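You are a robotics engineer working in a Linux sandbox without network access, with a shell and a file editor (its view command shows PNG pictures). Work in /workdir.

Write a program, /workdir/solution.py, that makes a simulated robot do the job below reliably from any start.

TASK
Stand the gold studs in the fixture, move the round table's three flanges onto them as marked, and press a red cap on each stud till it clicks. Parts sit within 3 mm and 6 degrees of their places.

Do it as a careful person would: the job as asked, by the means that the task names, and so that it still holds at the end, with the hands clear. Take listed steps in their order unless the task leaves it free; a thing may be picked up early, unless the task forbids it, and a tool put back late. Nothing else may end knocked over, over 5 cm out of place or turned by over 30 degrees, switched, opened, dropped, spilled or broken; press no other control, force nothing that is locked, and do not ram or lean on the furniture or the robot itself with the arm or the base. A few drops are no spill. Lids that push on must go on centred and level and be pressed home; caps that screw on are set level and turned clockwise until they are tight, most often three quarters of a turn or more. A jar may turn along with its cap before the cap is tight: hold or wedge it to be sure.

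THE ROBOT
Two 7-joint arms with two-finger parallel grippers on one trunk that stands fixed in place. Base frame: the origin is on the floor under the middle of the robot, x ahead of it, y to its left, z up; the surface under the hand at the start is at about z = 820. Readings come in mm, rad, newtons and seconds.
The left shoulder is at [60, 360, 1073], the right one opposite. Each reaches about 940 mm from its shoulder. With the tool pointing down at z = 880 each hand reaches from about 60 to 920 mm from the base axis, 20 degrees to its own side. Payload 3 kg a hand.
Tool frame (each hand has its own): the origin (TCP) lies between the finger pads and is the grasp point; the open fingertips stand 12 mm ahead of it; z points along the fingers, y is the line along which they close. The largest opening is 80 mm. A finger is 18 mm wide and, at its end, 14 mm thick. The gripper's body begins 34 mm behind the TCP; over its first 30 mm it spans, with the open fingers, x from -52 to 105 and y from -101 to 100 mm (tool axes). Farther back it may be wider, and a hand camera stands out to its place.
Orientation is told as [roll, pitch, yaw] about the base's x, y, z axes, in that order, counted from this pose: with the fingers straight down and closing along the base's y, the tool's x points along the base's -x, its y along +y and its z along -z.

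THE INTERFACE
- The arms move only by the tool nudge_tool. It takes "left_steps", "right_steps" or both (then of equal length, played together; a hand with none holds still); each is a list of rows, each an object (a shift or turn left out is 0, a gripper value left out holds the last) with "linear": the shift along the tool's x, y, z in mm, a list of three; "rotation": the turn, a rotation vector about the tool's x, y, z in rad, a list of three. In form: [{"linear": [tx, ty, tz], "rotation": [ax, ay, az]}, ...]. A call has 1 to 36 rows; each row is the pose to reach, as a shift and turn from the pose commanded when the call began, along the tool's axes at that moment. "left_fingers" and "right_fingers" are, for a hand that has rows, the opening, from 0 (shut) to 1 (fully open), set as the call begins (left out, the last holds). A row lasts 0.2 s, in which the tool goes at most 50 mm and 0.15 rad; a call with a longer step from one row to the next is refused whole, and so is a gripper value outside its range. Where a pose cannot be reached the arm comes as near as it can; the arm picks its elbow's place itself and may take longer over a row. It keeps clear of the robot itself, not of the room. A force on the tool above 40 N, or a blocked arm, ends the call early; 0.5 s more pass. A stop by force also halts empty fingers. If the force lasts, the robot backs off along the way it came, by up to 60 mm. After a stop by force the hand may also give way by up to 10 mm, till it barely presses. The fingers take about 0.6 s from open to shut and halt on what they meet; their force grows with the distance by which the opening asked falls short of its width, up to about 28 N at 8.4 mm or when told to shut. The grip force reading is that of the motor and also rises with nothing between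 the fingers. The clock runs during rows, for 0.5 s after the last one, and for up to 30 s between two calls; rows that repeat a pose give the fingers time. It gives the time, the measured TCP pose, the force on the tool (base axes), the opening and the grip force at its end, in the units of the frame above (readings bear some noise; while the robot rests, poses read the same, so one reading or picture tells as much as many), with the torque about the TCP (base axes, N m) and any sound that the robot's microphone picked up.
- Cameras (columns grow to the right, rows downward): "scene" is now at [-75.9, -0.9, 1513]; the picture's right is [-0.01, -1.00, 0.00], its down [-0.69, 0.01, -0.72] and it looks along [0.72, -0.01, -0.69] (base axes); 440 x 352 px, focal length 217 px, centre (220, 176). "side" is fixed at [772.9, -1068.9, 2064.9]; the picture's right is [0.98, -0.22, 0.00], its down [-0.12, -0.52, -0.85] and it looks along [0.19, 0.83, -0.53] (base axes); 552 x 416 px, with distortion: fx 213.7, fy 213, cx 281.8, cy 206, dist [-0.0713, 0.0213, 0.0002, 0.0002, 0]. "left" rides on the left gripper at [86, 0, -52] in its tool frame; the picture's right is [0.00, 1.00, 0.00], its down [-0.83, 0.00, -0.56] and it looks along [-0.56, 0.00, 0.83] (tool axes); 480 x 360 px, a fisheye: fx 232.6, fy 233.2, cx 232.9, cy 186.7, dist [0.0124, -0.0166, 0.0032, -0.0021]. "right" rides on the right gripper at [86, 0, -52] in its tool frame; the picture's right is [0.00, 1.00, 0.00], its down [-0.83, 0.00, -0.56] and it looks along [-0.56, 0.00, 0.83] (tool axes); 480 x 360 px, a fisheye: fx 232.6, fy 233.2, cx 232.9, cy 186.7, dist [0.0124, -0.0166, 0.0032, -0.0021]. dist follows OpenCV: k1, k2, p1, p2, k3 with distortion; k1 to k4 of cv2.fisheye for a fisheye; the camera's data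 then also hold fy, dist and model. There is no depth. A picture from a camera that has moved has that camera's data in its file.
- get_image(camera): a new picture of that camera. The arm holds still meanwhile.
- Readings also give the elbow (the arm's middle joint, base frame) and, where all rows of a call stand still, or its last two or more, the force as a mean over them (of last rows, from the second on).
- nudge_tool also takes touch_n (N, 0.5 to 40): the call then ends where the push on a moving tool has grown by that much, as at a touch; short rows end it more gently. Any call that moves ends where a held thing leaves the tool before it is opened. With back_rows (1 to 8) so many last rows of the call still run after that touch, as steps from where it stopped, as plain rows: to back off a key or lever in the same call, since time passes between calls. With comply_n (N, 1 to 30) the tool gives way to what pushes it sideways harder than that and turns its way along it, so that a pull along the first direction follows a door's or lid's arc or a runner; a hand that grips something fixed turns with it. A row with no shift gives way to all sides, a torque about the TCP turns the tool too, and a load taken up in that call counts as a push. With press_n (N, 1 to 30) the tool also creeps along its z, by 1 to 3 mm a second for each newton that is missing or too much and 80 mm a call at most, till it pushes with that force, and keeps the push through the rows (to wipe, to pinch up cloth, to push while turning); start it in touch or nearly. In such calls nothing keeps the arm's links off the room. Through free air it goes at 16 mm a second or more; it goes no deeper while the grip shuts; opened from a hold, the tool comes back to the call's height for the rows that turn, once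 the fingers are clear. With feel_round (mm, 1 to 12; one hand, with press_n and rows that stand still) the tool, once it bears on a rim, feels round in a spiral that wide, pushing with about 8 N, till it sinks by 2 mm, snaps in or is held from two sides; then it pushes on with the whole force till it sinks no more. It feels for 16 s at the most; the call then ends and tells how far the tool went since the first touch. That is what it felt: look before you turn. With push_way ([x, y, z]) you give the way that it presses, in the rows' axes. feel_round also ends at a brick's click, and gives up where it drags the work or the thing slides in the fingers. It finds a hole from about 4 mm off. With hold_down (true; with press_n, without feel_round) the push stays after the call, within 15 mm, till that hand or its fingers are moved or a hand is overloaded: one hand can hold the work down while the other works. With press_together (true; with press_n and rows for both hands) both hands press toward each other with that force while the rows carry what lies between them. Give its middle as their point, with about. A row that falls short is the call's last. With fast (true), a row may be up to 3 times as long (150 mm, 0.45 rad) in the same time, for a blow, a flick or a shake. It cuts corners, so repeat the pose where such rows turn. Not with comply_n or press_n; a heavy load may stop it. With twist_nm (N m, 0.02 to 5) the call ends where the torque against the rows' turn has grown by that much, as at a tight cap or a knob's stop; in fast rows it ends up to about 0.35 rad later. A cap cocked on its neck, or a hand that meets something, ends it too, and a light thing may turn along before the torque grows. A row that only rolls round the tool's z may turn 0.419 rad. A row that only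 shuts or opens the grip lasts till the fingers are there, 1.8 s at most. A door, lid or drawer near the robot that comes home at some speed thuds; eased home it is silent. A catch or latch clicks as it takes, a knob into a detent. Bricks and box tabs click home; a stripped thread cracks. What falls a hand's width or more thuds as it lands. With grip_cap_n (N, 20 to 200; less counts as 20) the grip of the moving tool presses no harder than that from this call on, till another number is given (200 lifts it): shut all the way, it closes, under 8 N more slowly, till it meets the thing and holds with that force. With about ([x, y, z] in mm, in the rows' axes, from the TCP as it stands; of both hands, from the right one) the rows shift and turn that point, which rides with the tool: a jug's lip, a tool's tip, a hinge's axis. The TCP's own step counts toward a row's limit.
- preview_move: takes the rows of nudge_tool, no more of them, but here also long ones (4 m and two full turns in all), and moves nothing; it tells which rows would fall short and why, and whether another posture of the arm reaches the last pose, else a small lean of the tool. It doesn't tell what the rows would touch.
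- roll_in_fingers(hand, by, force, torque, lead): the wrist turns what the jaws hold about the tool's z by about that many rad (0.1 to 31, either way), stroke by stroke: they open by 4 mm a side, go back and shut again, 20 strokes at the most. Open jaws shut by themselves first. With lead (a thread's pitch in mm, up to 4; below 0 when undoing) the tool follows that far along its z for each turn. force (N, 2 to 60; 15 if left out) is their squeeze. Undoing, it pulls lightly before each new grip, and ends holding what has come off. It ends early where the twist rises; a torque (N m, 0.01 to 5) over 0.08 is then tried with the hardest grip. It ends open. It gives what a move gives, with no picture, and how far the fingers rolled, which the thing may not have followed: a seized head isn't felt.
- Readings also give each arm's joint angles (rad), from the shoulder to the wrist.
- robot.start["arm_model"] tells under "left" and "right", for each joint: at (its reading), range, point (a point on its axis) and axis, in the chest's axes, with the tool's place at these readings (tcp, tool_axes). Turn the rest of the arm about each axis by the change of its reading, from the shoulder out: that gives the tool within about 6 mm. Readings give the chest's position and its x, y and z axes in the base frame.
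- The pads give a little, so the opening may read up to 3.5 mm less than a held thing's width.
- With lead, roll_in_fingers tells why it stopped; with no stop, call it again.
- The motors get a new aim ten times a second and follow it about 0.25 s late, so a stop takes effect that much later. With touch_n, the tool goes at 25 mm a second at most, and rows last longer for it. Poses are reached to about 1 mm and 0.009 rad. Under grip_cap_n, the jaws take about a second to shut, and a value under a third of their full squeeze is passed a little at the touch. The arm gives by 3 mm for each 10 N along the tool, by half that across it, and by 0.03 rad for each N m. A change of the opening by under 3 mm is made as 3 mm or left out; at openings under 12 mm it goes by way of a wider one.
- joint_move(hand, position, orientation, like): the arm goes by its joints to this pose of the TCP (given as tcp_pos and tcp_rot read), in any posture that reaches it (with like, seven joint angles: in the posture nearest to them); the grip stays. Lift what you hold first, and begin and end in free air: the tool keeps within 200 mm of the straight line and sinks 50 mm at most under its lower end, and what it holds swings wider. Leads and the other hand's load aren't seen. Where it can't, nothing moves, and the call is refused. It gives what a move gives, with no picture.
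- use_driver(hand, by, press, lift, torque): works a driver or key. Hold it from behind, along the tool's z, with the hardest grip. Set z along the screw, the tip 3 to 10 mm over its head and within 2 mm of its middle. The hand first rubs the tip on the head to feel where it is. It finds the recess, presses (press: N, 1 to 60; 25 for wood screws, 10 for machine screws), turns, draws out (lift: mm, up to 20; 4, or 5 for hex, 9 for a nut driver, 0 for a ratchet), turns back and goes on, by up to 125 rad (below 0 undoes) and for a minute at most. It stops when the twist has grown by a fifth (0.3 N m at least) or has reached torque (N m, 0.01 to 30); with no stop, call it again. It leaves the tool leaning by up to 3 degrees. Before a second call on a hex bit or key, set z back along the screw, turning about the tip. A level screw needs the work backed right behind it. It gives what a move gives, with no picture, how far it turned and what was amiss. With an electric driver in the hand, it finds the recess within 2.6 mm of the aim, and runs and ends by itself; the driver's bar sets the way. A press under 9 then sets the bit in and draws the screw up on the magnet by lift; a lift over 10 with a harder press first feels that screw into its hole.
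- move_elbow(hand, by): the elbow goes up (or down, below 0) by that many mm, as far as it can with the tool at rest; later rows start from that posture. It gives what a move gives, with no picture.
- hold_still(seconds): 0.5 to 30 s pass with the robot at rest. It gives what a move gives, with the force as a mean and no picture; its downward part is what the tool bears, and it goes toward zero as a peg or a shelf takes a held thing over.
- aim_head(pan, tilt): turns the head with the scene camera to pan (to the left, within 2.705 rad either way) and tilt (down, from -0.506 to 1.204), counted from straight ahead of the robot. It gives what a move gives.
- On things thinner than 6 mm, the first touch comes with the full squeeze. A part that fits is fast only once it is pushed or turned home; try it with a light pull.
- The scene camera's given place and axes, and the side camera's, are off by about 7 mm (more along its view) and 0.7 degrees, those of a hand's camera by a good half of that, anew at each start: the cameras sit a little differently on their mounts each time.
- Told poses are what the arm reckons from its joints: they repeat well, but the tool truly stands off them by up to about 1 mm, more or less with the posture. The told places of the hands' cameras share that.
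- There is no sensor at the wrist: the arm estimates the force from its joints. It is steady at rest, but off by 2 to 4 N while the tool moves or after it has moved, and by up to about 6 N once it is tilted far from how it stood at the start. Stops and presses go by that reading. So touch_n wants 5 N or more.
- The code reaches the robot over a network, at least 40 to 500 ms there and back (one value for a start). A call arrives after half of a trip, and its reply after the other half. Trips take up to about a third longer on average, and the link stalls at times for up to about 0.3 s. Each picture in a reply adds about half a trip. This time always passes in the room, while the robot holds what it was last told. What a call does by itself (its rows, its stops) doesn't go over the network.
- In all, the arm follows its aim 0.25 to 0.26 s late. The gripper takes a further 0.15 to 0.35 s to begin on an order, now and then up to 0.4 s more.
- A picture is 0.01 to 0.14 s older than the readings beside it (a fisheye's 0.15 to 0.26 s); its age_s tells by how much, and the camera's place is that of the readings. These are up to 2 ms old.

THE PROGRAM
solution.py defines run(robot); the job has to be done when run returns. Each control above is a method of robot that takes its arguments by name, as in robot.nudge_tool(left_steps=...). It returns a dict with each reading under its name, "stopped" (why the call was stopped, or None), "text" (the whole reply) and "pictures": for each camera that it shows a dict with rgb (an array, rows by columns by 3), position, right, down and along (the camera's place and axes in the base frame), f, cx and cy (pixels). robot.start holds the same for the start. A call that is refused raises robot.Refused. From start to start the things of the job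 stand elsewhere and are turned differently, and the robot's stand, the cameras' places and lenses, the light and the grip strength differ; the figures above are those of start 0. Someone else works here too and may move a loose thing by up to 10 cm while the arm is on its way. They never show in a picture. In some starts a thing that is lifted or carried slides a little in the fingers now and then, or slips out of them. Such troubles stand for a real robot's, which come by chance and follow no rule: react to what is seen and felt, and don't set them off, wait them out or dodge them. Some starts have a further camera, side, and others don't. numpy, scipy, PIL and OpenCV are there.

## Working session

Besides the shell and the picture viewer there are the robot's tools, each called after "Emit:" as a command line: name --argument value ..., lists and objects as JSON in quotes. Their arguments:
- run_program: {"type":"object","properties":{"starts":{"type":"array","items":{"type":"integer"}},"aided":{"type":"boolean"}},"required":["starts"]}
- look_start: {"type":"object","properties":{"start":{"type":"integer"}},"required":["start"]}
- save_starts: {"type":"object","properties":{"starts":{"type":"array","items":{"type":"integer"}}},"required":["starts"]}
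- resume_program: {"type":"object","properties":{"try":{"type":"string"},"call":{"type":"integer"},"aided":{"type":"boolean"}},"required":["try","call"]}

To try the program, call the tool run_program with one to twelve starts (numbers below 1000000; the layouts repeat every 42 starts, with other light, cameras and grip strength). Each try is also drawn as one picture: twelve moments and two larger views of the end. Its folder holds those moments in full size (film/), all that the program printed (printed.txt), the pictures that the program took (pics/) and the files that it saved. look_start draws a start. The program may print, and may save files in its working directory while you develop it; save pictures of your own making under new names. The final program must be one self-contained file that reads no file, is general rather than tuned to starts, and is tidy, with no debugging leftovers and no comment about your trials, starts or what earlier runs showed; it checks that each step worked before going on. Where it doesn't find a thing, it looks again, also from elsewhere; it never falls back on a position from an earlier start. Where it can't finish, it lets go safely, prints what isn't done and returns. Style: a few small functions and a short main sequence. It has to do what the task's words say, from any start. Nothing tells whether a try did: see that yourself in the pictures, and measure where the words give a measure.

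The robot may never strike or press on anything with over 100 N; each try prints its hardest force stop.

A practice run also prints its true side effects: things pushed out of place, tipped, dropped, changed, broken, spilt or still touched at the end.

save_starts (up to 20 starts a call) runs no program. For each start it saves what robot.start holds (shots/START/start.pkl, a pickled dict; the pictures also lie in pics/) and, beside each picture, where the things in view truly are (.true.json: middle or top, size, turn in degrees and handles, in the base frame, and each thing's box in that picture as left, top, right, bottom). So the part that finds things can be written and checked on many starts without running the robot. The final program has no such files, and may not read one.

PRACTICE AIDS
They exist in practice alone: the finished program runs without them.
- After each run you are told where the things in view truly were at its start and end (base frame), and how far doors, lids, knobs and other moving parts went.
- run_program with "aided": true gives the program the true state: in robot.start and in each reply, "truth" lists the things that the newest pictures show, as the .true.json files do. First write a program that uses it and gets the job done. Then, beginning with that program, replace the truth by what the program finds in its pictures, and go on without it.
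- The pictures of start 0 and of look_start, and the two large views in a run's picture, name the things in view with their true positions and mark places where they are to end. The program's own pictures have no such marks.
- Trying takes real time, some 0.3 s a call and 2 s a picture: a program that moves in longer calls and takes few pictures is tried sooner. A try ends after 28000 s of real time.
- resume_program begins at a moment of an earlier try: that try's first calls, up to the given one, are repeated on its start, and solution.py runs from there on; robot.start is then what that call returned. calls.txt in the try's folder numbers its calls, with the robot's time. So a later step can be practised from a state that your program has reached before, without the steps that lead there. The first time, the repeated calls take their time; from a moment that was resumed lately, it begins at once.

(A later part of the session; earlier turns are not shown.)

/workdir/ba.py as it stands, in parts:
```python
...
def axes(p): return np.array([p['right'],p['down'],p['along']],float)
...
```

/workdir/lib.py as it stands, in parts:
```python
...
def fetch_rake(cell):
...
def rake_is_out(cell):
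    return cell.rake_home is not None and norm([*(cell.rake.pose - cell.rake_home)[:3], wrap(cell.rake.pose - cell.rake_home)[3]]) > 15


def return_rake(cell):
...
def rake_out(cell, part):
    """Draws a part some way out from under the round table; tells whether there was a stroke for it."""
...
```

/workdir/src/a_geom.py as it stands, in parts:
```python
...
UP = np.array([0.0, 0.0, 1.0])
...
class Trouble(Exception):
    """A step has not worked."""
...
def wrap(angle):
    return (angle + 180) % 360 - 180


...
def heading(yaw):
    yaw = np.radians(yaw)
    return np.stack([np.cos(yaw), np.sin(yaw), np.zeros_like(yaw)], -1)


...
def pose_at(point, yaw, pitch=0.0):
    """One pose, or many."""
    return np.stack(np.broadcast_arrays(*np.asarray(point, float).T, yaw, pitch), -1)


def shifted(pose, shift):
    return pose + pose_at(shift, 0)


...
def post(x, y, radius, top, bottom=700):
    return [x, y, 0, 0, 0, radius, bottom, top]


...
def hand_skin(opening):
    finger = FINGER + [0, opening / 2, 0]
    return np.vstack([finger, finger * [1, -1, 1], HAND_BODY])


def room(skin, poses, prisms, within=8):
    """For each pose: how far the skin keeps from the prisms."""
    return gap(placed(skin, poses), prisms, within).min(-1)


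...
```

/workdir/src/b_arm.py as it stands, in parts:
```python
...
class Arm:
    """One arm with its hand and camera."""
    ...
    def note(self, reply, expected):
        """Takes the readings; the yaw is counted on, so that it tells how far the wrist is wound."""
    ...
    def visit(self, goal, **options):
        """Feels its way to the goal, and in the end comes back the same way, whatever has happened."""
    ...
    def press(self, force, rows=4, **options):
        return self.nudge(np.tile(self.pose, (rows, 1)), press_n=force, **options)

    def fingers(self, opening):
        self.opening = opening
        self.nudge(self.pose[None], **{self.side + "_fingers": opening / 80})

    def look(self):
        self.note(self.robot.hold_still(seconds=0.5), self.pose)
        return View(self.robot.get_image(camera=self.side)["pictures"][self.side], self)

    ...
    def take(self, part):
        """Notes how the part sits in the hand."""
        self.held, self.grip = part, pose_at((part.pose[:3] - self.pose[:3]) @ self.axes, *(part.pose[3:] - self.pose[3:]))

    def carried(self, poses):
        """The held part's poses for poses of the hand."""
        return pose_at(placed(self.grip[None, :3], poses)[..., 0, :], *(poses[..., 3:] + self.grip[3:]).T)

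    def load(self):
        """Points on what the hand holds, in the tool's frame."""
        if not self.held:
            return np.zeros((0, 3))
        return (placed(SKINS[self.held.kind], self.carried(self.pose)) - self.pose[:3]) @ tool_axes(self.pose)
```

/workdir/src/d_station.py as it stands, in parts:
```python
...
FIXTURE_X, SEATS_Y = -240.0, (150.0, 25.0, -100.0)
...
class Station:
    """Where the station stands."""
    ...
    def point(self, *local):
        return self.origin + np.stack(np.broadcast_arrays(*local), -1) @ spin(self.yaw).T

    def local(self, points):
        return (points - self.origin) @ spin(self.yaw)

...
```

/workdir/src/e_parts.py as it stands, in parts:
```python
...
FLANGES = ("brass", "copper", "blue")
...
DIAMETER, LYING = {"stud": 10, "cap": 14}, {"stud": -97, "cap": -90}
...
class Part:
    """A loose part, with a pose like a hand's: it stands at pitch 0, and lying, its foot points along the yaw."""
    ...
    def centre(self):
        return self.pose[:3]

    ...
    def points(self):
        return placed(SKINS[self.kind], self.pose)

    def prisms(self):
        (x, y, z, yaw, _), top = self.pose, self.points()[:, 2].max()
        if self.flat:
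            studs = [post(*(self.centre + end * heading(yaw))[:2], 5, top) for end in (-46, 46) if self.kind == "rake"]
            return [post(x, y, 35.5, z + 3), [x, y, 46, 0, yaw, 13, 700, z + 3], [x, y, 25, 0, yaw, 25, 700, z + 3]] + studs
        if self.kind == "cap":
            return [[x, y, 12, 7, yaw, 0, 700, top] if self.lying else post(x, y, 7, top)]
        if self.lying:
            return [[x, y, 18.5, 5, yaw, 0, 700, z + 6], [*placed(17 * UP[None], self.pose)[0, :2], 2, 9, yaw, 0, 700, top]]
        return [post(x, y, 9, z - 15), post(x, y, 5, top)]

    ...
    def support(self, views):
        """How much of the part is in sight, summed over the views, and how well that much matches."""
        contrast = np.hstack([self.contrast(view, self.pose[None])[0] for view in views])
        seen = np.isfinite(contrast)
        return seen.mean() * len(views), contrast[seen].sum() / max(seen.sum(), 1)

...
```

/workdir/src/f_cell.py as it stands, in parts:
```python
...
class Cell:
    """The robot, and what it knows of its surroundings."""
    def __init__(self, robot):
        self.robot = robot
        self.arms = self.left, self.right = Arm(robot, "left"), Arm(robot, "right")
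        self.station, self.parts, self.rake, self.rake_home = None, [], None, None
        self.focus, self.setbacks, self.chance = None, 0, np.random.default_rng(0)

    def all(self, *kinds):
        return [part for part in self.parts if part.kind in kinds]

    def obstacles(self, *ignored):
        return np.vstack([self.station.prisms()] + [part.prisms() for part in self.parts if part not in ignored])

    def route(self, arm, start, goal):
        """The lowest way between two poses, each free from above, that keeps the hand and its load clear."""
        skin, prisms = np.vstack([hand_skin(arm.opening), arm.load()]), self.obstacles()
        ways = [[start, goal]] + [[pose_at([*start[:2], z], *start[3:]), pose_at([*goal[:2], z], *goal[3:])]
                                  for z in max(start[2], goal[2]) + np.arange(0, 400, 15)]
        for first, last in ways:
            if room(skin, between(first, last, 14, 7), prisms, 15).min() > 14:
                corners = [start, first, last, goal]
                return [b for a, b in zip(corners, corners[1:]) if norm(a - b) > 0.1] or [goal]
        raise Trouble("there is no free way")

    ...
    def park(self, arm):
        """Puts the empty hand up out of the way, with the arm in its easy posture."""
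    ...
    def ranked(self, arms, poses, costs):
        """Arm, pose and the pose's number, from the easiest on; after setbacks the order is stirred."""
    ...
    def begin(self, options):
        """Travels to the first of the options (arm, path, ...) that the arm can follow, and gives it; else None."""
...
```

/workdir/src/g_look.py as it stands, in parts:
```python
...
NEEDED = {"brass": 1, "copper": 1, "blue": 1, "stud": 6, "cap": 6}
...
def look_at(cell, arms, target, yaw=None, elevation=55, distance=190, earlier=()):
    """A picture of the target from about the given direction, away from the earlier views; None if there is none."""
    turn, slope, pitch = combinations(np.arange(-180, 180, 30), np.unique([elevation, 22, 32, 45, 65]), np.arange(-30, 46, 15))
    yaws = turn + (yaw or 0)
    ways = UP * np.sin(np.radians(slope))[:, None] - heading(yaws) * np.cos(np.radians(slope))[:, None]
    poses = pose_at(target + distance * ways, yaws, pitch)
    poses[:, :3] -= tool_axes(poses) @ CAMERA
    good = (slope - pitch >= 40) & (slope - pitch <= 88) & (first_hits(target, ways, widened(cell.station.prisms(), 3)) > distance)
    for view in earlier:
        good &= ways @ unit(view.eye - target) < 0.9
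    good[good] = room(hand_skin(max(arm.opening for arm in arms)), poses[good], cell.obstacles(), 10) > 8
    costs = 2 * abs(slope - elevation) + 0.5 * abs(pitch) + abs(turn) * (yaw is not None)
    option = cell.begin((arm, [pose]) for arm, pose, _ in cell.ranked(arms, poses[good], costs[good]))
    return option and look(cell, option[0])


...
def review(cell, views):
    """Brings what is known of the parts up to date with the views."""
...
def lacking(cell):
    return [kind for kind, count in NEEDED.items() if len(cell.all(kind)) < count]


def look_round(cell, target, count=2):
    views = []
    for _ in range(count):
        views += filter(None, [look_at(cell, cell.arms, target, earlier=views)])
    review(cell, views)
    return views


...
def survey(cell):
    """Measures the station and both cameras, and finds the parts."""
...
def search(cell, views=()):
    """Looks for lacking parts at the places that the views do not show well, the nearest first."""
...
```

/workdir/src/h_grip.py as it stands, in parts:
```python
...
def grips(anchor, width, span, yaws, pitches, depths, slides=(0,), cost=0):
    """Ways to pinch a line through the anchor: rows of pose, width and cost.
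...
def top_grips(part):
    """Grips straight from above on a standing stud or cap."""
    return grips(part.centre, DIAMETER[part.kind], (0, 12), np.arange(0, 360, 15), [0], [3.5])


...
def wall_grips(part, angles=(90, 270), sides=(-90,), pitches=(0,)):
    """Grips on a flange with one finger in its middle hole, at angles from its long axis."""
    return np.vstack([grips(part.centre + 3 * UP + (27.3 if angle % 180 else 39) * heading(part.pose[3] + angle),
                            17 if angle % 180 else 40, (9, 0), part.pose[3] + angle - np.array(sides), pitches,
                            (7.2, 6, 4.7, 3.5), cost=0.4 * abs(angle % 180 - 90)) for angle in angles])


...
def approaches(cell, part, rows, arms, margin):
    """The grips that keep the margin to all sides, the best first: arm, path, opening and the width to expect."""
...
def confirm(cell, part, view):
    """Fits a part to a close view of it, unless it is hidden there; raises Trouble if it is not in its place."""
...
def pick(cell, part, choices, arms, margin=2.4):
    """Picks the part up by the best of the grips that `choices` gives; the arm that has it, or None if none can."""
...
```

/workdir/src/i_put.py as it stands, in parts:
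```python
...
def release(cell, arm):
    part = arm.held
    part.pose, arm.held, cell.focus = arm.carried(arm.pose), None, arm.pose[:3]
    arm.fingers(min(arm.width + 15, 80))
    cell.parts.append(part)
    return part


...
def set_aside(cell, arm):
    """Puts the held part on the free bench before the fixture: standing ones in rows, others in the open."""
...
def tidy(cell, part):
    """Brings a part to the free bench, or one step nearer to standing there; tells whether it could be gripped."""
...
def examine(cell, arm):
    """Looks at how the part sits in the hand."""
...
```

```bash
cd /workdir && cat src/i_put.py src/j_rake.py; cat t_grasp.py sim0.py dev.py build.py ol.py
```

```text
# ---------------------------------------------------------------- putting down

def resting(arm, centres, yaws, pitch):
    """Poses of the hand that set the held part on the bench at these places."""
    poses = pose_at(centres, yaws, pitch)
    poses[:, :2] -= (arm.carried(poses) - poses)[:, :2]
    lowest = min(placed(arm.load(), poses[0])[:, 2].min() - 0.3, placed(hand_skin(0), poses[0])[:, 2].min() - 1.2)
    return shifted(poses, (BENCH - lowest) * UP)


def release(cell, arm):
    part = arm.held
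    part.pose, arm.held, cell.focus = arm.carried(arm.pose), None, arm.pose[:3]
    arm.fingers(min(arm.width + 15, 80))
    cell.parts.append(part)
    return part


def put_down(cell, arm, poses, costs):
    """Sets the held part down from the best free one of the poses, and checks that it rests there."""
    prisms, skin = widened(cell.obstacles()[1:], 4), np.vstack([hand_skin(arm.width + 15), arm.load()])
    free = room(skin, poses, prisms, 2) > 1
    paths = (way_in(pose, arm.width + 15, prisms, arm.load(), prisms) for _, pose, _ in cell.ranked([arm], poses[free], costs[free]))
    option = cell.begin((arm, path) for path in paths if path)
    if not option:
        raise Trouble(f"there is no place for a {arm.held.kind}")
    _, near, goal = option[1]
    arm.move(near)
    with arm.visit(goal, step=3.5, force=6):
        part = release(cell, arm)
    part.pose[4] = LYING[part.kind] if part.lying else 0
    part.pose[2] += BENCH - part.points()[:, 2].min()
    confirm(cell, part, look(cell, arm))


def tipped_pitch(arm):
    """The pitch at which the hand sets its part down: on its foot, if the grip allows that."""
    part, pitch = arm.carried(arm.pose), arm.pose[4]
    if arm.held.flat or abs(pitch - TIPPING_PITCH) > 1.5 or abs(part[4]) < 45:
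        return pitch
    return min(pitch - part[4] - 7, 60) if part[4] < 0 and abs(wrap(arm.grip[3])) < 25 else pitch + 83 * (part[4] > 135)


def set_aside(cell, arm):
    """Puts the held part on the free bench before the fixture: standing ones in rows, others in the open."""
    x, y, yaws = combinations([-430, -385, -340], np.arange(-500, 230, 22), np.arange(0, 360, 30))
    places, kind = cell.station.point(x, y, 830), arm.held.kind
    poses = resting(arm, places, yaws, tipped_pitch(arm))
    parts, space = arm.carried(poses), gap(places, cell.obstacles()[1:], 130)
    costs = cell.left.strain(pose_at(places, -70)) + 0.02 * norm(places - arm.pose[:3], axis=1)
    if kind in POSTURES and abs(parts[0, 4]) < 45:
        costs += 0.6 * (x + 430) + 500 * (space < 33)
    elif kind in POSTURES:
        next_grips = pose_at(places + 6 * UP, parts[:, 3], TIPPING_PITCH)
        blocked = room(hand_skin(30), next_grips, cell.obstacles()[1:], 6) < 5
        costs += 0.4 * (130 - space) + 80 * blocked + np.minimum(*(other.strain(next_grips) for other in cell.arms))
    else:
        costs += 0.8 * (130 - space) + (kind == "rake") * 0.1 * abs(places[:, 1])
    put_down(cell, arm, poses, costs)


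def tidy(cell, part):
    """Brings a part to the free bench, or one step nearer to standing there; tells whether it could be gripped."""
    arm = pick(cell, part, any_grips, cell.arms)
    if arm and not part.standing:
        examine(cell, arm)
    if arm:
        set_aside(cell, arm)
    return bool(arm)


def examine(cell, arm):
    """Looks at how the part sits in the hand."""
    part, view = arm.held, arm.look().furnish(cell.station.prisms()[:1])
    *centre, yaw, pitch = arm.carried(arm.pose)
    turns = np.arange(-6, 7) * (1 if part.flat else 10)
    part.choose([view], np.vstack([pose_at(centre + grid(6, 2), yaw + turn, pitch) for turn in turns]))
    part.fit([view])
    part.orient(view)
    arm.take(part)
    return part.shows_in([view])


# ---------------------------------------------------------------- raking parts out from under the round table

RAKE_PLACE, RAKE_LEVELS, RAKE_OVER = (-180, -940, 823), (828.5, 834.5), 841.5
RAKE_YAWS, RAKE_PITCHES = np.arange(-180, 180, 15), (0, 18, 35, 45, 53)
RAKE_SKIN = np.vstack([SKINS["rake"], rod(10, (-24, -58), 5) - [46, 0, 0]])
RAKE_EDGES = [      # a point on the edge, the angle of its normal, and how unsure a push with it is
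    (34.7, 21.2, 61, 0), (42.6, 16.8, 61, 3), (26.8, 25.6, 61, 3), (49.6, 13, 61, 10), (57.3, 6.5, 30, 22), (59, 0, 0, 26),
    (0, 35.5, 90, 12), (-34.7, 21.2, 119, 0), (-26.8, 25.6, 119, 3)]
EASY_PLACES = [(-191, y) for y in range(-60, 61, 30)] + [
    (-186, -95), (-178, -125), (-48, -208), (-20, -208), (-55, -265), (-70, -305), (-135, -350), (-186, 95), (-178, 125)]


def rake_hands(rakes, turns, pitches):
    """Poses of a hand that holds the rake by its rear stud; with no turn, the fingers point along the rake."""
    return pose_at(rakes[..., :3] - 46 * heading(rakes[..., 3]) + 21 * UP, rakes[..., 3] + 180 + turns, pitches)


def rake_grips(rake, turns, pitches, costs, ends=(0, 180)):
    hands = np.vstack([rake_hands(rake.pose + [0, 0, 0, end, 0], turns, pitches) for end in ends])
    return np.c_[hands, np.full(len(hands), 10), np.resize(costs + 10 * (abs(turns) < 25), len(hands))]


def find_rake(cell):
    """Looks for the spare studded flange, which serves as a rake, where it was last or where it belongs."""
    place = cell.rake.centre if cell.rake else cell.station.point(*RAKE_PLACE)
    cell.parts, views = [part for part in cell.parts if part is not cell.rake], []
    for _ in range(4):
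        views += filter(None, [look_at(cell, cell.arms, place * [1, 1, 0] + 823 * UP, None, 65, 200, views)])
        if len(views) > 1:
            rake = best_part("rake", views, grid(120, 6) + [*place[:2], 823])
            if rake.shows_in(views):
                if cell.rake and abs(wrap(rake.pose[3] - cell.rake.pose[3])) > 90:
                    rake.pose[3] += 180
                cell.rake, cell.parts = rake, cell.parts + [rake]
                return
    raise Trouble("the spare flange was not found")


def fetch_rake(cell):
    if cell.rake not in cell.parts:
        find_rake(cell)
    if cell.rake_home is None:
        cell.rake_home = cell.rake.pose.copy()
    if not rake_is_out(cell):
        turns, pitches = combinations(RAKE_YAWS, RAKE_PITCHES)
        if not pick(cell, cell.rake, lambda rake: rake_grips(rake, turns, pitches, 0.2 * pitches), [cell.right]):
            raise Trouble("the spare flange is out of reach")
        set_aside(cell, cell.right)


def rake_is_out(cell):
    return cell.rake_home is not None and norm([*(cell.rake.pose - cell.rake_home)[:3], wrap(cell.rake.pose - cell.rake_home)[3]]) > 15


def return_rake(cell):
    fetch_rake(cell)
    arm, home = cell.right, Part("rake", cell.rake_home)
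    turns, pitches = combinations(RAKE_YAWS, RAKE_PITCHES)
    there = rake_grips(home, turns, pitches, 0.2 * pitches)[:, :5]
    costs = 2 * arm.strain(there) + 500 * (room(hand_skin(25), there, cell.obstacles(cell.rake)[1:]) < 7)
    if pick(cell, cell.rake, lambda rake: rake_grips(rake, turns, pitches, 0.2 * pitches) + np.outer(costs, np.arange(7) == 6), [arm]):
        offsets, turns = np.vstack([ring(0, 1), ring(8, 6)] * 3), np.repeat([0, -5, 5], 7)
        poses = resting(arm, home.centre + offsets, home.pose[3] - arm.grip[3] + turns, arm.pose[4])
        put_down(cell, arm, poses, norm(offsets, axis=1) + abs(turns))
    elif not pick(cell, cell.rake, lambda rake: rake_grips(rake, turns, pitches, 0.2 * pitches), cell.arms) or set_aside(
            cell, next(arm for arm in cell.arms if arm.held)):
        raise Trouble("the spare flange is out of reach")


def remoteness(cell, points):
    """How far places are from one where the hand gets at a part; a push that is barred counts as a long way."""
    goals, points = cell.station.point(*np.array(EASY_PLACES).T, 822.5), (points * [1, 1, 0] + 822.5 * UP)[:, None]
    ways, lengths, prisms = unit(goals - points), norm(goals - points, axis=-1), cell.station.prisms()[1:]
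    ahead = gap(points + np.linspace(0.1, 1, 10)[:, None, None, None] * (goals - points), prisms, 6).min(0) < 5
    behind = gap(points - 30 * ways + 10 * UP, prisms, 16) < 15
    under = np.maximum(TABLE_RADIUS - norm((points[:, 0] - cell.station.origin)[:, :2], axis=1), 0)
    return (np.maximum(lengths - 5, 0) + (lengths > 10) * (150 * ahead + 90 * behind)).min(1) + under


def strokes(cell, part):
    """Straight pushes with the rake's edge that bring a part nearer to the hand, the best first: first pose and shift."""
    prisms = cell.obstacles(part, cell.rake)
    way, edge, mirror, lean, level = combinations(np.arange(0, 360, 10), range(len(RAKE_EDGES)), (1, -1), (0, -12, 12, -24, 24), RAKE_LEVELS)
    x, y, normal, doubt = (np.array(RAKE_EDGES)[edge] * np.c_[mirror ** 2, mirror, mirror, mirror ** 2]).T
    facing, yaw = heading(way + lean), way + lean - normal
    slack = 4.5 + ((part.centre - part.points()) @ facing.T).max(0)
    rakes = pose_at(part.centre - slack[:, None] * facing - x[:, None] * heading(yaw) - y[:, None] * heading(yaw + 90), yaw)
    rakes[:, 2] = level
    k, foot, found = np.flatnonzero(level - 2 < part.points()[:, 2].max()), part.points()[part.points()[:, 2] < part.centre[2]] + UP, []
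    for length in range(0, 150, 8):
        moves = max(length - 5, 0) * heading(np.arange(0, 360, 10))
        gains = remoteness(cell, part.centre[None]) - remoteness(cell, part.centre + moves)
        passable = gap(foot + moves[:, None], prisms, 4).min(1) > min(gap(foot, prisms).min(), 0.5) - 0.3
        k = k[passable[way[k] // 10]]
        k = k[clear(RAKE_SKIN, shifted(rakes[k], length * heading(way[k])), widened(prisms[1:], 2))]
        gain = gains[way[k] // 10]
        cost = (doubt[k] + 0.5 * abs(lean[k]) + 3 * (level[k] - RAKE_LEVELS[0])) * (0.5 + length / 60) + 0.15 * length - gain
        found.append(np.c_[cost, k, length * heading(way[k])][gain > 8])
    found = np.vstack(found)
    found[:, 0] += cell.chance.normal(0, 3 * cell.setbacks, len(found))
    return [(int(k), rakes[int(k)], np.array(shift)) for _, k, *shift in found[np.argsort(found[:, 0])]]


def rake_ways(rake, prisms):
    """Ways for the rake to its first pose: down from above, level in under the round table, and down again."""
    lifted = pose_at([*rake[:2], RAKE_OVER], rake[3])
    for length, early, way in product((0, 30, 60, 95, 130), (0, 16), heading(np.arange(0, 360, 20))):
        path = [shifted(lifted, length * way + 90 * UP), shifted(lifted, length * way), shifted(lifted, early * way), rake]
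        if early <= length and (length or way[0] == 1) and clear(RAKE_SKIN, trace(path, 6), prisms).all():
            yield np.array(path)


def rake_plans(cell, part):
    """The strokes that a hand can make, the best first: arm, the rake's path, and the grip's turn and pitch."""
    turns, pitches = combinations(np.arange(-180, 180, 15), RAKE_PITCHES)
    hand, prisms, alone = hand_skin(10), widened(cell.obstacles(cell.rake)[1:], 2), Part("rake", pose_at([0, 0, 823], 0))
    usable = np.flatnonzero(clear(hand_skin(25), rake_hands(alone.pose, turns, pitches), alone.prisms(), 1.5))
    fitting, ways = {}, {}
    for key, rake, shift in strokes(cell, part):
        holds = fitting.get(key, usable)
        for share in (0, 1, 0.5, 0.25, 0.75)[key in fitting:]:
            holds = holds[clear(hand, rake_hands(shifted(rake, share * shift), turns[holds], pitches[holds]), prisms)]
            fitting.setdefault(key, holds)
        costs = 0.2 * pitches[holds] + 10 * (abs(np.sin(np.radians(turns[holds]))) < 0.4)
        for arm, _, k in cell.ranked(cell.arms, rake_hands(rake, turns[holds], pitches[holds]), costs)[:6]:
            turn, pitch = turns[holds[k]], pitches[holds[k]]
            if key not in ways:
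                ways[key] = list(islice(rake_ways(rake, prisms), 30))
            for path in ways[key]:
                hands = rake_hands(trace(path, 5), turn, pitch)
                if arm.strain(hands).max() < 85 and clear(hand, hands, prisms).all():
                    yield arm, np.vstack([path, shifted(rake, shift)]), turn, pitch
                    break
            else:
                fitting[key] = fitting[key][fitting[key] != holds[k]]


def rake_out(cell, part):
    """Draws a part some way out from under the round table; tells whether there was a stroke for it."""
    cell.focus = part.centre
    for arm, path, turn, pitch in islice(rake_plans(cell, part), 12):
        hands = rake_hands(path, turn, pitch)
        hands[:, 3] = arm.wound(hands[-2])[3]
        if pick(cell, cell.rake, lambda rake: rake_grips(rake, np.array([turn]), pitch, 0), [arm]):
            if cell.try_travel(arm, hands):
                with ExitStack() as way_back:
                    any(way_back.enter_context(arm.visit(pose, step=5, force=9)) for pose in hands[1:])
            set_aside(cell, arm)
            cell.parts.remove(part)
            cell.focus = part.centre + path[-1, :3] - path[-2, :3]
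            look_round(cell, cell.focus)
            return True
    return False
from sim0 import *
import sys
def graspable(c,p,m): return next(approaches(c,p,any_grips(p),c.arms,m),None)
def name(c,p): return '%s%s(%d,%d)'%(p.kind,'L'*int(p.lying),*c.station.local(p.centre)[:2])
for s in [int(a) for a in sys.argv[1].split(',')] if ',' in sys.argv[1] else range(int(sys.argv[1]),42,2):
    c=world(s); t=time.time(); out=[]; c.rake=Part('rake',pose_at([0,0,823],0)); n=0
    for p in c.all('stud','cap'):
        x,y,_=c.station.local(p.centre)
        if y<-460 or x<-240: c.parts.remove(p)
    while c.all('stud','cap') and n<9:
        left=sorted(c.all('stud','cap'),key=lambda p:-norm(c.station.local(p.centre)[:2])); done=False
        for m in (2.4,1.4,'rake',0.3):
            for p in left:
                if m=='rake':
                    t1=time.time(); o=next(rake_plans(c,p),None)
                    if o:
                        d=o[1][-1,:3]-o[1][-2,:3]; a=name(c,p); p.pose=shifted(p.pose,d-5*unit(d)); n+=1
                        out.append('R %s->%s %s t%d p%d z%d %.0fs'%(a,name(c,p),o[0].side[0],o[2],o[3],o[1][-1,2],time.time()-t1)); done=True; break
                    out.append('noR %s %.0fs'%(name(c,p),time.time()-t1))
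                elif norm(c.station.local(p.centre)[:2])>170 and graspable(c,p,m):
                    c.parts.remove(p); done=True
                    if m<2: out.append('m%.1f %s'%(m,name(c,p)))
            if done: break
        if not done: break
    print(s,'%.0fs'%(time.time()-t),' ; '.join(out),'| LEFT' if c.all('stud','cap') else '',*[name(c,p) for p in c.all('stud','cap')],flush=True)
# offline world from truth
from ol import *
class FakeRobot:
    start={**{s+'_tcp_pos':np.array([400,480*g,1080.]) for s,g in(('left',1),('right',-1))},**{s+'_tcp_rot':[0,0,0] for s in('left','right')},**{s+'_grip_width':80 for s in('left','right')}}
def world(s):
    c=Cell(FakeRobot()); c.station=Station(np.array([*C[str(s)],0.]),0.)
    for t in ALL[str(s)]:
        k=KIND[t['name']]; ce=np.array(t['centre'],float)
        if k in FLANGES: pose=pose_at(ce,t['yaw'])
        elif t['tilt']<45: pose=pose_at(ce+[0,0,.5*(ce[2]==838)],0)
        elif k=='cap': pose=pose_at(ce,t['yaw']-90,-t['tilt'])
        else: pose=pose_at(ce,t['yaw']+90,-97)
        c.parts.append(Part(k,pose))
    return c
# ---- dev hooks
import pickle, time
np.set_printoptions(precision=1, suppress=True, linewidth=200)
REC=[]; T0=time.time(); STATE={'t':0,'truth':[]}
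def _look(self):
    r=self.robot.get_image(camera=self.side); pic=r['pictures'][self.side]
    STATE['truth']=r.get('truth',[])
    REC.append(dict(pic=dict(pic),side=self.side,pose=self.pose.copy(),axes=self.axes.copy(),width=self.width,mount=self.mount.copy(),truth=r.get('truth'),joints=self.joints))
    pickle.dump(REC[-1],open('view%03d.pkl'%(len(REC)-1),'wb'))
    v=View(pic,self); v.n=len(REC)-1; v.truth=r.get('truth'); return v
Arm.look=_look
_note=Arm.note
def _note2(self,reply,expected):
    STATE['t']=reply.get('time_s',STATE['t']); return _note(self,reply,expected)
Arm.note=_note2
def log(*a): print('[%4.0f|%4.0f|v%d]'%(STATE['t'],time.time()-T0,len(REC)),*a,flush=True)
LOG=open('log.txt','w')
def log(*a): print('[%4.0f|%4.0f|v%d]'%(STATE['t'],time.time()-T0,len(REC)),*a,flush=True,file=LOG)
def _can_follow(self, path):
    poses = np.vstack([between(a, b, 600, 50) for a, b in zip([self.pose, *path], path)])
    try: t=self.robot.preview_move(**self.rows(poses))["text"]
    except self.robot.Refused as e: t=str(e)
    ok="every row is in reach" in t
    if not ok: log('   preview',self.side,self.pose,'->',path[-1],len(poses),t[:200])
    return ok
Arm.can_follow=_can_follow
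import sys,glob
# build.py [tail.py ...] -> solution.py ; also lib.py (no tail) for offline use
src=''.join(open(f).read() for f in sorted(glob.glob('/workdir/src/[a-z]_*.py'))).rstrip()+'\n'
open('/workdir/lib.py','w').write(src)
open('/workdir/solution.py','w').write(src+''.join('\n\n'+open(f).read() for f in sys.argv[1:]))
from lib import *
import pickle,glob,json,time
np.set_printoptions(precision=2,suppress=True,linewidth=200)
C=json.load(open('/workdir/centres.json'))
class FA: pass
def loadview(f,mount=None):
    d=pickle.load(open(f,'rb')); a=FA(); a.pose,a.axes,a.width,a.mount=d['pose'],d['axes'],d['width'],d['mount'] if mount is None else mount
    v=View(d['pic'],a); v.side=d['side']; v.truth=d['truth']; v.pose=d['pose']; v.name=f; v.rec=d; return v
def loadrun(run): return [loadview(f) for f in sorted(glob.glob(f'/workdir/runs/{run}/view*.pkl'))]
def start_of(run): return int(run.split('start')[1])
def dots(v,sets,s=2,crop=None,text=None):
    x0,y0,x1,y1=crop or (0,0,480,360)
    im=cv2.resize(np.ascontiguousarray(v.rgb[y0:y1,x0:x1,::-1]),None,fx=s,fy=s,interpolation=cv2.INTER_CUBIC)
    for pts,col in sets:
        if len(pts):
            for u,w in (v.project(pts)+.5-[x0,y0])*s-.5: cv2.circle(im,(int(round(u)),int(round(w))),1,col,-1)
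    if text: cv2.putText(im,text,(3,14),0,.5,(0,255,0),1)
    return im
def sheet(ims,cols,out='/workdir/v/m1.png'):
    h=max(i.shape[0] for i in ims);w=max(i.shape[1] for i in ims)
    ims=[cv2.copyMakeBorder(i,0,h-i.shape[0],0,w-i.shape[1],0) for i in ims]
    while len(ims)%cols: ims.append(np.zeros_like(ims[0]))
    cv2.imwrite(out,np.vstack([np.hstack(ims[i:i+cols]) for i in range(0,len(ims),cols)]))
ALL=json.load(open('/workdir/all_truth.json'))
KIND={'gold stud':'stud','red thread cap':'cap','brass flange':'brass','copper flange':'copper','blue flange':'blue','bare studded flange':'rake'}
def calibrated(run):
    V=loadrun(run); s=start_of(run)%42; V[0].furnish([block(-2000,2000,-2000,2000,BENCH)]); sc,S=spot_station(V[0]); info=[]
    for side in('left','right'):
        a=FA(); a.mount=np.zeros(6); vs=[v for v in V[1:] if v.side==side]
        S2,q=calibrate(a,vs,S); info.append((q,a.mount,S2))
        if side=='left': S=S2
    return V[1:],S,info
```

```bash
cd /workdir && python - <<'EOF'
import re
def sub(f,a,b,n=1):
    s=open(f).read(); assert s.count(a)>=1,(f,a); open(f,'w').write(s.replace(a,b) if n==0 else s.replace(a,b,n))
sub('src/e_parts.py','''    def prisms(self):
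        (x, y, z, yaw, _), top = self.pose, self.points()[:, 2].max()
        if self.flat:
            studs = [post(*(self.centre + end * heading(yaw))[:2], 5, top) for end in (-46, 46) if self.kind == "rake"]
            return [post(x, y, 35.5, z + 3), [x, y, 46, 0, yaw, 13, 700, z + 3], [x, y, 25, 0, yaw, 25, 700, z + 3]] + studs
''','''    def prisms(self):
        (x, y, z, yaw, _), top = self.pose, self.points()[:, 2].max()
        if self.flat:
            studs = [post(*(self.centre + end * heading(yaw))[:2], 5, top) for end in (-46, 46) if self.kind == "rake"]
            return [[x, y, half, 0, yaw, radius, z - 15, z + 3] for half, radius in ((0, 35.5), (25, 25), (46, 13))] + studs
''')
sub('src/b_arm.py','''        self.held, self.grip = part, pose_at((part.pose[:3] - self.pose[:3]) @ self.axes, *(part.pose[3:] - self.pose[3:]))
''','''        offset = (part.centre - self.pose[:3]) @ self.axes * [1, part.flat, 1]
        self.held, self.grip = part, pose_at(offset, *(part.pose[3:] - self.pose[3:]))
''')
sub('src/f_cell.py','hand_skin(arm.opening), arm.load()','hand_skin(arm.width), arm.load()')
sub('src/g_look.py','hand_skin(max(arm.opening for arm in arms))','hand_skin(max(arm.width for arm in arms))')
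sub('src/h_grip.py','''    return grips(part.centre, DIAMETER[part.kind], (0, 12), np.arange(0, 360, 15), [0], [3.5])''',
'''    return grips(part.centre, DIAMETER[part.kind], (0, 12), np.arange(0, 360 * part.standing, 15), [0], [3.5])''')
sub('src/i_put.py','''def tidy(cell, part):''','''def tidy(cell, part, margin=2.4):''')
sub('src/i_put.py','''pick(cell, part, any_grips, cell.arms)''','''pick(cell, part, any_grips, cell.arms, margin)''')
EOF
cat > src/k_job.py <<'EOF'


# ---------------------------------------------------------------- assembling

HEIGHTS = {"stud": 851.0, "cap": 860.0, **dict.fromkeys(FLANGES, 839.0)}


def places(cell, kind):
    """Where the middles of the parts of a kind are to end."""
    ys = [SEATS_Y[FLANGES.index(kind)]] if kind in FLANGES else [y + end for y in SEATS_Y for end in (46, -46)]
    return cell.station.point(FIXTURE_X, np.array(ys), HEIGHTS[kind])


def offset(cell, part):
    """How far a part is from the nearest place for it."""
    return min(part.centre - places(cell, part.kind), key=norm)


def over_place(cell, part):
    aligned = abs(wrap(2 * (part.pose[3] - cell.station.yaw - 90))) < 8 if part.flat else part.standing
    return aligned and norm(offset(cell, part)[:2]) < (2.2 if part.kind == "stud" else 3.5)


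def in_place(cell, part):
    return over_place(cell, part) and offset(cell, part)[2] < 2.2


def free_place(cell, kind):
    taken = [part.centre - offset(cell, part) for part in cell.all(kind) if over_place(cell, part)]
    return next(place for place in places(cell, kind) if all(norm(place - other) > 1 for other in taken))


def plain_grips(part):
    return wall_grips(part) if part.flat else top_grips(part)


def at_hand(cell, part):
    """Whether the left hand can take the part from above, well away from the fixture and the round table."""
    x, y, z = cell.station.local(part.centre)
    return (x < -310 or y < -320) and z < 860 and any(approaches(cell, part, plain_grips(part), [cell.left], 3))


def hover(cell, arm, poses, lift, opening):
    """Goes to just above the best of the poses, and gives that pose."""
    spaces = room(hand_skin(opening), poses, cell.obstacles(*cell.all(*FLANGES, "cap"))[1:], 12)
    option = cell.begin((arm, [shifted(pose, lift * UP), pose]) for _, pose, _ in cell.ranked([arm], poses, -8 * spaces))
    if not option:
        raise Trouble("the fixture is out of reach")
    cell.focus = option[1][-1][:3]
    return option[1][-1]


def holding(arm, centre, yaws):
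    """Poses of the upright hand that bring the middle of what it holds to the centre."""
    poses = pose_at(centre, yaws)
    return shifted(poses, centre - arm.carried(poses)[..., :3])


def seat_stud(cell, stud):
    arm = pick(cell, stud, top_grips, [cell.left])
    if not arm:
        raise Trouble("a stud is out of reach")
    place = free_place(cell, "stud")
    goal = hover(cell, arm, holding(arm, place, np.arange(0, 360, 30)), 14, 25)
    with arm.visit(shifted(goal, -3 * UP), step=2, force=6):
        if arm.pose[2] > goal[2] + 1.6:
            arm.press(8, feel_round=3)
        if norm((arm.pose - goal)[:3] / [1, 1, 1.3]) > 5:
            raise Trouble("a stud has not found its pocket")
        release(cell, arm)
    stud.pose[:3] = place
    confirm(cell, stud, look(cell, arm))


def lay_flange(cell, flange):
    arm = pick(cell, flange, wall_grips, [cell.left])
    if not arm:
        raise Trouble(f"the {flange.kind} flange is out of reach")
    place, = places(cell, flange.kind)
    for lift in (45, 30):
        yaw = cell.station.yaw - 90 - wrap(2 * arm.grip[3]) / 2
        goal = hover(cell, arm, holding(arm, place + 8 * UP, [yaw]), lift, 32)
        if lift > 30 and not examine(cell, arm):
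            raise Trouble(f"the {flange.kind} flange was not made out in the hand")
    with arm.visit(goal, step=2.5, force=6):
        if arm.pose[2] > goal[2] + 12:
            raise Trouble(f"the {flange.kind} flange does not go over its studs")
        release(cell, arm)
    flange.pose[:3] = place + 5 * UP


def cap_stud(cell, cap):
    arm = pick(cell, cap, top_grips, [cell.left])
    if not arm:
        raise Trouble("a cap is out of reach")
    place = free_place(cell, "cap")
    goal = hover(cell, arm, holding(arm, place, np.arange(0, 360, 30)), 30, 30)
    with arm.visit(goal, step=2.5, force=6):
        if arm.pose[2] > goal[2] + 15:
            arm.press(8, feel_round=3)
        if arm.pose[2] > goal[2] + 15:
            raise Trouble("a cap does not go over its stud")
        clicked = any(arm.press(force).get("heard") for force in (15, 20))
        release(cell, arm)
    cap.pose[:3] = place + 5 * UP * (not clicked)


def press_home(cell, part):
    """Pushes a flange or a cap down with the fingertips, which also measures how high it sits."""
    arm, place = cell.left, part.centre - offset(cell, part)
    opening, force, top = (34, 10, 3) if part.flat else (0, 30, 12)
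    if arm.parked or arm.pose[2] < 890:
        hover(cell, arm, pose_at(place + (top + 12.5) * UP, [0, 180]), 60, opening)
    arm.fingers(opening)
    goal = hover(cell, arm, pose_at(place + (top + 12.5) * UP, cell.station.yaw + np.r_[0, 180]), 35, opening)
    with arm.visit(shifted(goal, -3 * UP), step=3, force=6):
        arm.press(force)
        part.pose[:3] = place + (arm.pose[2] - goal[2]) * UP
    if not in_place(cell, part):
        raise Trouble(f"a {part.kind} does not go home")


def inspect(cell):
    """Looks at the whole fixture, each seat from two sides."""
    for y in SEATS_Y:
        review(cell, [view for view in (look_at(cell, [cell.left], cell.station.point(FIXTURE_X, y, 850), yaw, 45, 170)
                                        for yaw in (35, -35)) if view])


def gather(cell, parts):
    """Brings one of the parts nearer to hand: with the fingers where there is room for them, else with the rake."""
    parts = sorted(parts, key=lambda part: (cell.station.local(part.centre)[0] > -310, -norm(cell.station.local(part.centre)[:2])))
    if not any(tidy(cell, part, margin) for margin in (2.4, 1.4) for part in parts):
        fetch_rake(cell)
        if not any(rake_out(cell, part) for part in parts if not part.flat) and not any(tidy(cell, part, 0.3) for part in parts):
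            raise Trouble(f"a {parts[0].kind} is out of reach")


def advance(cell):
    """Takes the next step of the job, going by what is known; tells whether there was one."""
    search(cell)
    todo = [part for part in cell.all(*NEEDED) if not in_place(cell, part)]
    high = [part for part in todo if part.kind != "stud" and over_place(cell, part)]
    studs, flanges, caps = ([part for part in todo if part.kind in kinds] for kinds in (["stud"], FLANGES, ["cap"]))
    remote = [part for part in studs + caps + flanges * (not studs) if part not in high and not at_hand(cell, part)]
    stage = (bool(studs), bool(flanges), bool(caps))
    if high:
        press_home(cell, high[0])
    elif remote:
        gather(cell, remote)
    elif rake_is_out(cell):
        return_rake(cell)
    elif stage != cell.inspected and not studs:
        inspect(cell)
        cell.inspected = stage
    elif studs:
        seat_stud(cell, studs[0])
    elif flanges:
        lay_flange(cell, flanges[0])
    elif caps:
        cap_stud(cell, caps[0])
    else:
        return False
    return True


def recover(cell):
    """After a setback: puts down what the hands still hold, and looks at where it happened."""
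    for arm in cell.arms:
        arm.note(cell.robot.hold_still(seconds=0.5), arm.pose)
        if arm.held and arm.width < 4:
            arm.held, cell.focus = None, arm.pose[:3]
        if arm.held:
            set_aside(cell, arm)
    if cell.focus is not None:
        look_round(cell, np.r_[cell.focus[:2], 835])


def work(cell):
    survey(cell)
    for _ in range(200):
        try:
            if cell.setbacks:
                recover(cell)
            if not advance(cell):
                return
            cell.setbacks = 0
        except (Trouble, cell.robot.Refused) as trouble:
            print("Setback:", trouble)
            cell.setbacks += 1
            if cell.setbacks > 8:
                raise
    raise Trouble("the job does not come to an end")


def run(robot):
    cell = Cell(robot)
    try:
        work(cell)
        print("Done.")
    except (Trouble, robot.Refused) as trouble:
        print("Not done:", trouble)
    for arm in cell.arms:
        cell.park(arm)
EOF
sed -i 's/self.focus, self.setbacks, self.chance = None, 0, np.random.default_rng(0)/self.focus, self.inspected, self.setbacks, self.chance = None, None, 0, np.random.default_rng(0)/' src/f_cell.py
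cat > dev.py <<'EOF'
# ---- dev hooks
import pickle, time, functools, traceback, builtins, copy
np.set_printoptions(precision=1, suppress=True, linewidth=200)
REC=[]; T0=time.time(); STATE={'t':0,'truth':[],'calls':0,'depth':0,'cell':None,'last':None}
LOG=open('log.txt','w')
def log(*a): builtins.print('[%4.0f|%4.0f|c%d|v%d]'%(STATE['t'],time.time()-T0,STATE['calls'],len(REC))+' '*STATE['depth'],*a,flush=True,file=LOG)
def print(*a): builtins.print('[%d]'%STATE['t'],*a); log('###',*a)
def nm(p):
    if isinstance(p,Part):
        c=STATE['cell']
        return '%s%s'%(p.kind,np.r_[c.station.local(p.centre),p.pose[3:]] if p.pose is not None else '')
    if isinstance(p,Arm): return p.side
    if isinstance(p,(list,tuple)): return '['+' '.join(nm(q) for q in p[:12])+']'
    if isinstance(p,(Cell,View)) or callable(p): return ''
    if isinstance(p,np.ndarray) and p.size>7: return 'A%s'%(p.shape,)
    return str(p)
KINDS={'gold stud':'stud','red thread cap':'cap','brass flange':'brass','copper flange':'copper','blue flange':'blue','bare studded flange':'rake'}
def true_of(part):
    ts=[t for t in STATE['truth'] or [] if KINDS.get(t.get('name'))==part.kind]
    if not ts: return ''
    key=lambda t: np.array(t.get('centre',t.get('middle',[0,0,0])),float)
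    t=min(ts,key=lambda t:norm(key(t)-part.centre))
    return 'err %s tyaw %s tilt %s'%(part.centre-key(t),t.get('yaw'),t.get('tilt'))
class Spy:
    def __init__(s,r): s.r=r; s.start=r.start; s.Refused=r.Refused
    def __getattr__(s,n):
        def call(**k):
            STATE['calls']+=1
            r=getattr(s.r,n)(**k); STATE['t']=r.get('time_s',STATE['t'])
            if n=='get_image': STATE['truth']=r.get('truth'); STATE['last']=r['pictures'][k['camera']]
            if n=='preview_move' and 'every row is in reach' not in r['text']: log('preview:',r['text'][:110])
            if n=='nudge_tool':
                side='left' if 'left_steps' in k else 'right'
                if r['stopped'] or r.get('heard') or 'press_n' in k or 'touch_n' in k or side+'_fingers' in k:
                    c=STATE['cell']; p=np.array(r[side+'_tcp_pos'])
                    log('nudge',side[0],{a:(round(b,2) if isinstance(b,float) else b) for a,b in k.items() if 'steps' not in a},'@',c.station.local(p) if c.station else p,'F',np.array(r[side+'_contact_force']),'w',r[side+'_grip_width'],'stop:',str(r['stopped'])[:70],r.get('heard') or '', r['text'].split('\n')[0][:150] if 'feel_round' in k else '')
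            return r
        return call
_look=Arm.look
def _look2(self):
    v=_look(self)
    pickle.dump(dict(pic=dict(STATE['last']),side=self.side,pose=self.pose.copy(),axes=self.axes.copy(),width=self.width,mount=self.mount.copy(),truth=STATE['truth']),open('view%03d.pkl'%len(REC),'wb'))
    REC.append(0); return v
Arm.look=_look2
def traced(name,after=None,before=True):
    f=globals()[name]
    def g(*a,**k):
        if before: log(name,*[nm(x) for x in a],k or '')
        STATE['depth']+=1
        try: r=f(*a,**k)
        finally: STATE['depth']-=1
        if after: after(r,*a)
        return r
    globals()[name]=g
for _n in 'seat_stud lay_flange cap_stud press_home inspect tidy rake_out return_rake recover set_aside look_round find_rake grasp'.split(): traced(_n)
traced('confirm',lambda r,c,p,v: log('confirm',nm(p),'sup %.2f %.2f'%p.support([v]),true_of(p)),False)
traced('examine',lambda r,c,a: log('examine',r,nm(a.held),'grip',a.grip,true_of(a.held)),False)
traced('review',lambda r,c,v: log('review',len(v),'lacking',lacking(c),*[nm(p) for p in c.parts if any(norm(p.centre-w.eye)<270 for w in v)]),False)
traced('calibrate',lambda r,a,v,s: log('calibrate',a.side,r[0].origin,'%.2f %.2f'%(r[0].yaw,r[1]),a.mount*[1,1,1,57,57,57]),False)
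_advance=advance
def advance(cell):
    r=cell.robot; cell.robot=None
    for a in cell.arms: a.robot=None
    pickle.dump(dict(calls=STATE['calls'],cell={k:v for k,v in cell.__dict__.items() if k in('focus','inspected','setbacks','rake_home')},station=(cell.station.origin,cell.station.yaw),parts=[(p.kind,p.pose) for p in cell.parts],arms=[(a.mount,a.bias,a.pose,a.opening) for a in cell.arms]),open('state%04d.pkl'%STATE['calls'],'wb'))
    cell.robot=r
    for a in cell.arms: a.robot=r
    return _advance(cell)
_init=Cell.__init__
def _init2(self,robot): STATE['cell']=self; _init(self,robot)
Cell.__init__=_init2
def restore(cell,d):
    cell.__dict__.update(d['cell']); cell.station=Station(*d['station']); cell.parts=[Part(*p) for p in d['parts']]
    cell.rake=next((p for p in cell.parts if p.kind=='rake'),None)
    for a,(m,b,p,o) in zip(cell.arms,d['arms']): a.mount,a.bias,a.opening=m,b,o; a.note(cell.robot.start,p)
    STATE['calls']=d['calls']
_run=run
def run(robot):
    try: _run(Spy(robot))
    except Exception:
        log(traceback.format_exc()); builtins.print(traceback.format_exc()[-700:])
EOF
python build.py dev.py && python -c "import lib" && (OMP_NUM_THREADS=1 python t_grasp.py 0 > /tmp/h0 2>&1 &) ; (OMP_NUM_THREADS=1 python t_grasp.py 1 > /tmp/h1 2>&1 &); head -c 600 runs/021*/calls.txt
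```

```text
1 1.8 s joint_move
2 4.0 s nudge_tool
3 5.2 s nudge_tool
4 5.3 s get_image
5 6.5 s nudge_tool
6 6.6 s get_image
7 7.9 s nudge_tool
8 8.0 s get_image
9 9.2 s nudge_tool
10 9.3 s get_image
11 10.6 s nudge_tool
12 10.6 s get_image
13 11.9 s nudge_tool
14 12.0 s get_image
15 14.0 s nudge_tool
16 14.2 s get_image
17 16.2 s nudge_tool
18 16.3 s get_image
19 18.4 s nudge_tool
20 18.4 s get_image
21 20.5 s nudge_tool
22 20.6 s get_image
23 22.6 s nudge_tool
24 22.7 s get_image
25 24.8 s nudge_tool
26 24.9 s get_image
```

Emit:
run_program --starts '[28,32]' --aided true

```text
start 28: the program ran to its end; ended at 15 s after 12 calls; force stops 0; side effects: none; picture: runs/022_start28/film.png
truly, at the start (base frame, mm): gold stud middle [664.0, -210.0, 838.0], turned 58.0 degrees; gold stud middle [602.0, -104.0, 843.0], turned -90.0 degrees; gold stud middle [716.0, -45.0, 838.0], turned 106.0 degrees; gold stud middle [680.0, -282.0, 838.0], turned -75.0 degrees; gold stud middle [727.0, 98.0, 838.0], turned 165.0 degrees; gold stud middle [551.0, -253.0, 838.0], turned -63.0 degrees; brass flange middle [792.0, 168.0, 893.0], turned 113.0 degrees; copper flange middle [840.0, 363.0, 893.0], turned 113.0 degrees; blue flange middle [687.0, 275.0, 891.0], turned -90.0 degrees; red thread cap middle [704.0, -226.0, 827.0], turned -165.0 degrees; red thread cap middle [554.0, -197.0, 835.0], turned 62.0 degrees; red thread cap middle [549.0, -337.0, 827.0], turned -145.0 degrees; red thread cap middle [641.0, -274.0, 827.0], turned 179.0 degrees; red thread cap middle [617.0, -66.0, 835.0], turned -144.0 degrees; red thread cap middle [564.0, 48.0, 827.0], turned 123.0 degrees; round table power switch middle [631.0, 52.0, 872.0], turned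 to 0.0 degrees (shut 0.0, open 90.0)
truly, at the end (base frame, mm): gold stud middle [664.0, -210.0, 838.0], turned 58.0 degrees; gold stud middle [602.0, -104.0, 843.0], turned -90.0 degrees; gold stud middle [716.0, -45.0, 838.0], turned 106.0 degrees; gold stud middle [680.0, -282.0, 838.0], turned -75.0 degrees; gold stud middle [727.0, 98.0, 838.0], turned 165.0 degrees; gold stud middle [551.0, -253.0, 838.0], turned -63.0 degrees; brass flange middle [792.0, 168.0, 893.0], turned 113.0 degrees; copper flange middle [840.0, 363.0, 893.0], turned 113.0 degrees; blue flange middle [687.0, 275.0, 891.0], turned -90.0 degrees; red thread cap middle [704.0, -226.0, 827.0], turned -165.0 degrees; red thread cap middle [554.0, -197.0, 835.0], turned 62.0 degrees; red thread cap middle [549.0, -337.0, 827.0], turned -145.0 degrees; red thread cap middle [641.0, -274.0, 827.0], turned 179.0 degrees; red thread cap middle [617.0, -66.0, 835.0], turned -144.0 degrees; red thread cap middle [564.0, 48.0, 827.0], turned 123.0 degrees; small round table middle [815.0, 275.0, 882.0], turned to -0.0 degrees (shut 0.0, open 360.0)
truly, parts that move: round table power switch turns from 0 (shut) to 90 (open) degrees: 0 at the start, 0 to 0 on the way, 0 at the end; small round table turns from 0 (shut) to 360 (open) degrees: -0 at the start, -0 to -0 on the way, -0 at the end
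bstacles(), 10) > 8
                 ~~~~^^^^^^^^^^^^^^^^^^^^^^^^^^^^^^^^^^^^^^^^^^^^^^^^^^^^^^^^^^^^^^^^^^^^^^^^^^^^^^
  File "solution.py", line 147, in room
    return gap(placed(skin, poses), prisms, within).min(-1)
           ~~~^^^^^^^^^^^^^^^^^^^^^^^^^^^^^^^^^^^^^
  File "solution.py", line 88, in gap
    low, high = points.min(0) - within, points.max(0) + within
                ~~~~~~~~~~^^^
    return umr_minimum(a, axis, None, out, keepdims, initial, where)
ValueError: zero-size array to reduction operation minimum which has no identity

start 32: the program ran to its end; ended at 16 s after 12 calls; force stops 0; side effects: none; picture: runs/022_start32/film.png
truly, at the start (base frame, mm): gold stud middle [485.0, -287.0, 838.0], turned -100.0 degrees; gold stud middle [541.0, -52.0, 838.0], turned 123.0 degrees; gold stud middle [542.0, 181.0, 838.0], turned -122.0 degrees; gold stud middle [540.0, -127.0, 838.0], turned 0.0 degrees; gold stud middle [431.0, -263.0, 838.0], turned -155.0 degrees; gold stud middle [502.0, -212.0, 843.0], turned -90.0 degrees; brass flange middle [781.0, 140.0, 894.0], turned -127.0 degrees; copper flange middle [700.0, 383.0, 893.0], turned -94.0 degrees; blue flange middle [592.0, 316.0, 894.0], turned 91.0 degrees; red thread cap middle [599.0, -223.0, 827.0], turned 169.0 degrees; red thread cap middle [434.0, 82.0, 827.0], turned 6.0 degrees; red thread cap middle [488.0, -79.0, 835.0], turned -84.0 degrees; red thread cap middle [444.0, 36.0, 827.0], turned -92.0 degrees; red thread cap middle [477.0, -344.0, 827.0], turned 170.0 degrees; red thread cap middle [551.0, -237.0, 827.0], turned 176.0 degrees; gauge plunger middle [803.0, -315.0, 1027.0], slid to 0.0 (shut 0.0, open 70.0)
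truly, at the end (base frame, mm): gold stud middle [485.0, -287.0, 838.0], turned -100.0 degrees; gold stud middle [541.0, -52.0, 838.0], turned 123.0 degrees; gold stud middle [542.0, 181.0, 838.0], turned -122.0 degrees; gold stud middle [540.0, -127.0, 838.0], turned 0.0 degrees; gold stud middle [431.0, -263.0, 838.0], turned -155.0 degrees; gold stud middle [502.0, -212.0, 843.0], turned -90.0 degrees; brass flange middle [781.0, 140.0, 894.0], turned -127.0 degrees; copper flange middle [700.0, 383.0, 893.0], turned -94.0 degrees; blue flange middle [592.0, 316.0, 894.0], turned 91.0 degrees; red thread cap middle [599.0, -223.0, 827.0], turned 169.0 degrees; red thread cap middle [434.0, 82.0, 827.0], turned 6.0 degrees; red thread cap middle [488.0, -79.0, 835.0], turned -84.0 degrees; red thread cap middle [444.0, 36.0, 827.0], turned -92.0 degrees; red thread cap middle [477.0, -344.0, 827.0], turned 170.0 degrees; red thread cap middle [551.0, -237.0, 827.0], turned 176.0 degrees; small round table middle [715.0, 275.0, 882.0], turned to 0.0 degrees (shut 0.0, open 360.0)
truly, parts that move: gauge plunger slides from 0 (shut) to 70 (open) mm: 0 at the start, 0 to 0 on the way, 0 at the end; round table power switch turns from 0 (shut) to 90 (open) degrees: 0 at the start, 0 to 0 on the way, 0 at the end; small round table turns from 0 (shut) to 360 (open) degrees: 0 at the start, 0 to 0 on the way, 0 at the end
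bstacles(), 10) > 8
                 ~~~~^^^^^^^^^^^^^^^^^^^^^^^^^^^^^^^^^^^^^^^^^^^^^^^^^^^^^^^^^^^^^^^^^^^^^^^^^^^^^^
  File "solution.py", line 147, in room
    return gap(placed(skin, poses), prisms, within).min(-1)
           ~~~^^^^^^^^^^^^^^^^^^^^^^^^^^^^^^^^^^^^^
  File "solution.py", line 88, in gap
    low, high = points.min(0) - within, points.max(0) + within
                ~~~~~~~~~~^^^
    return umr_minimum(a, axis, None, out, keepdims, initial, where)
ValueError: zero-size array to reduction operation minimum which has no identity
```

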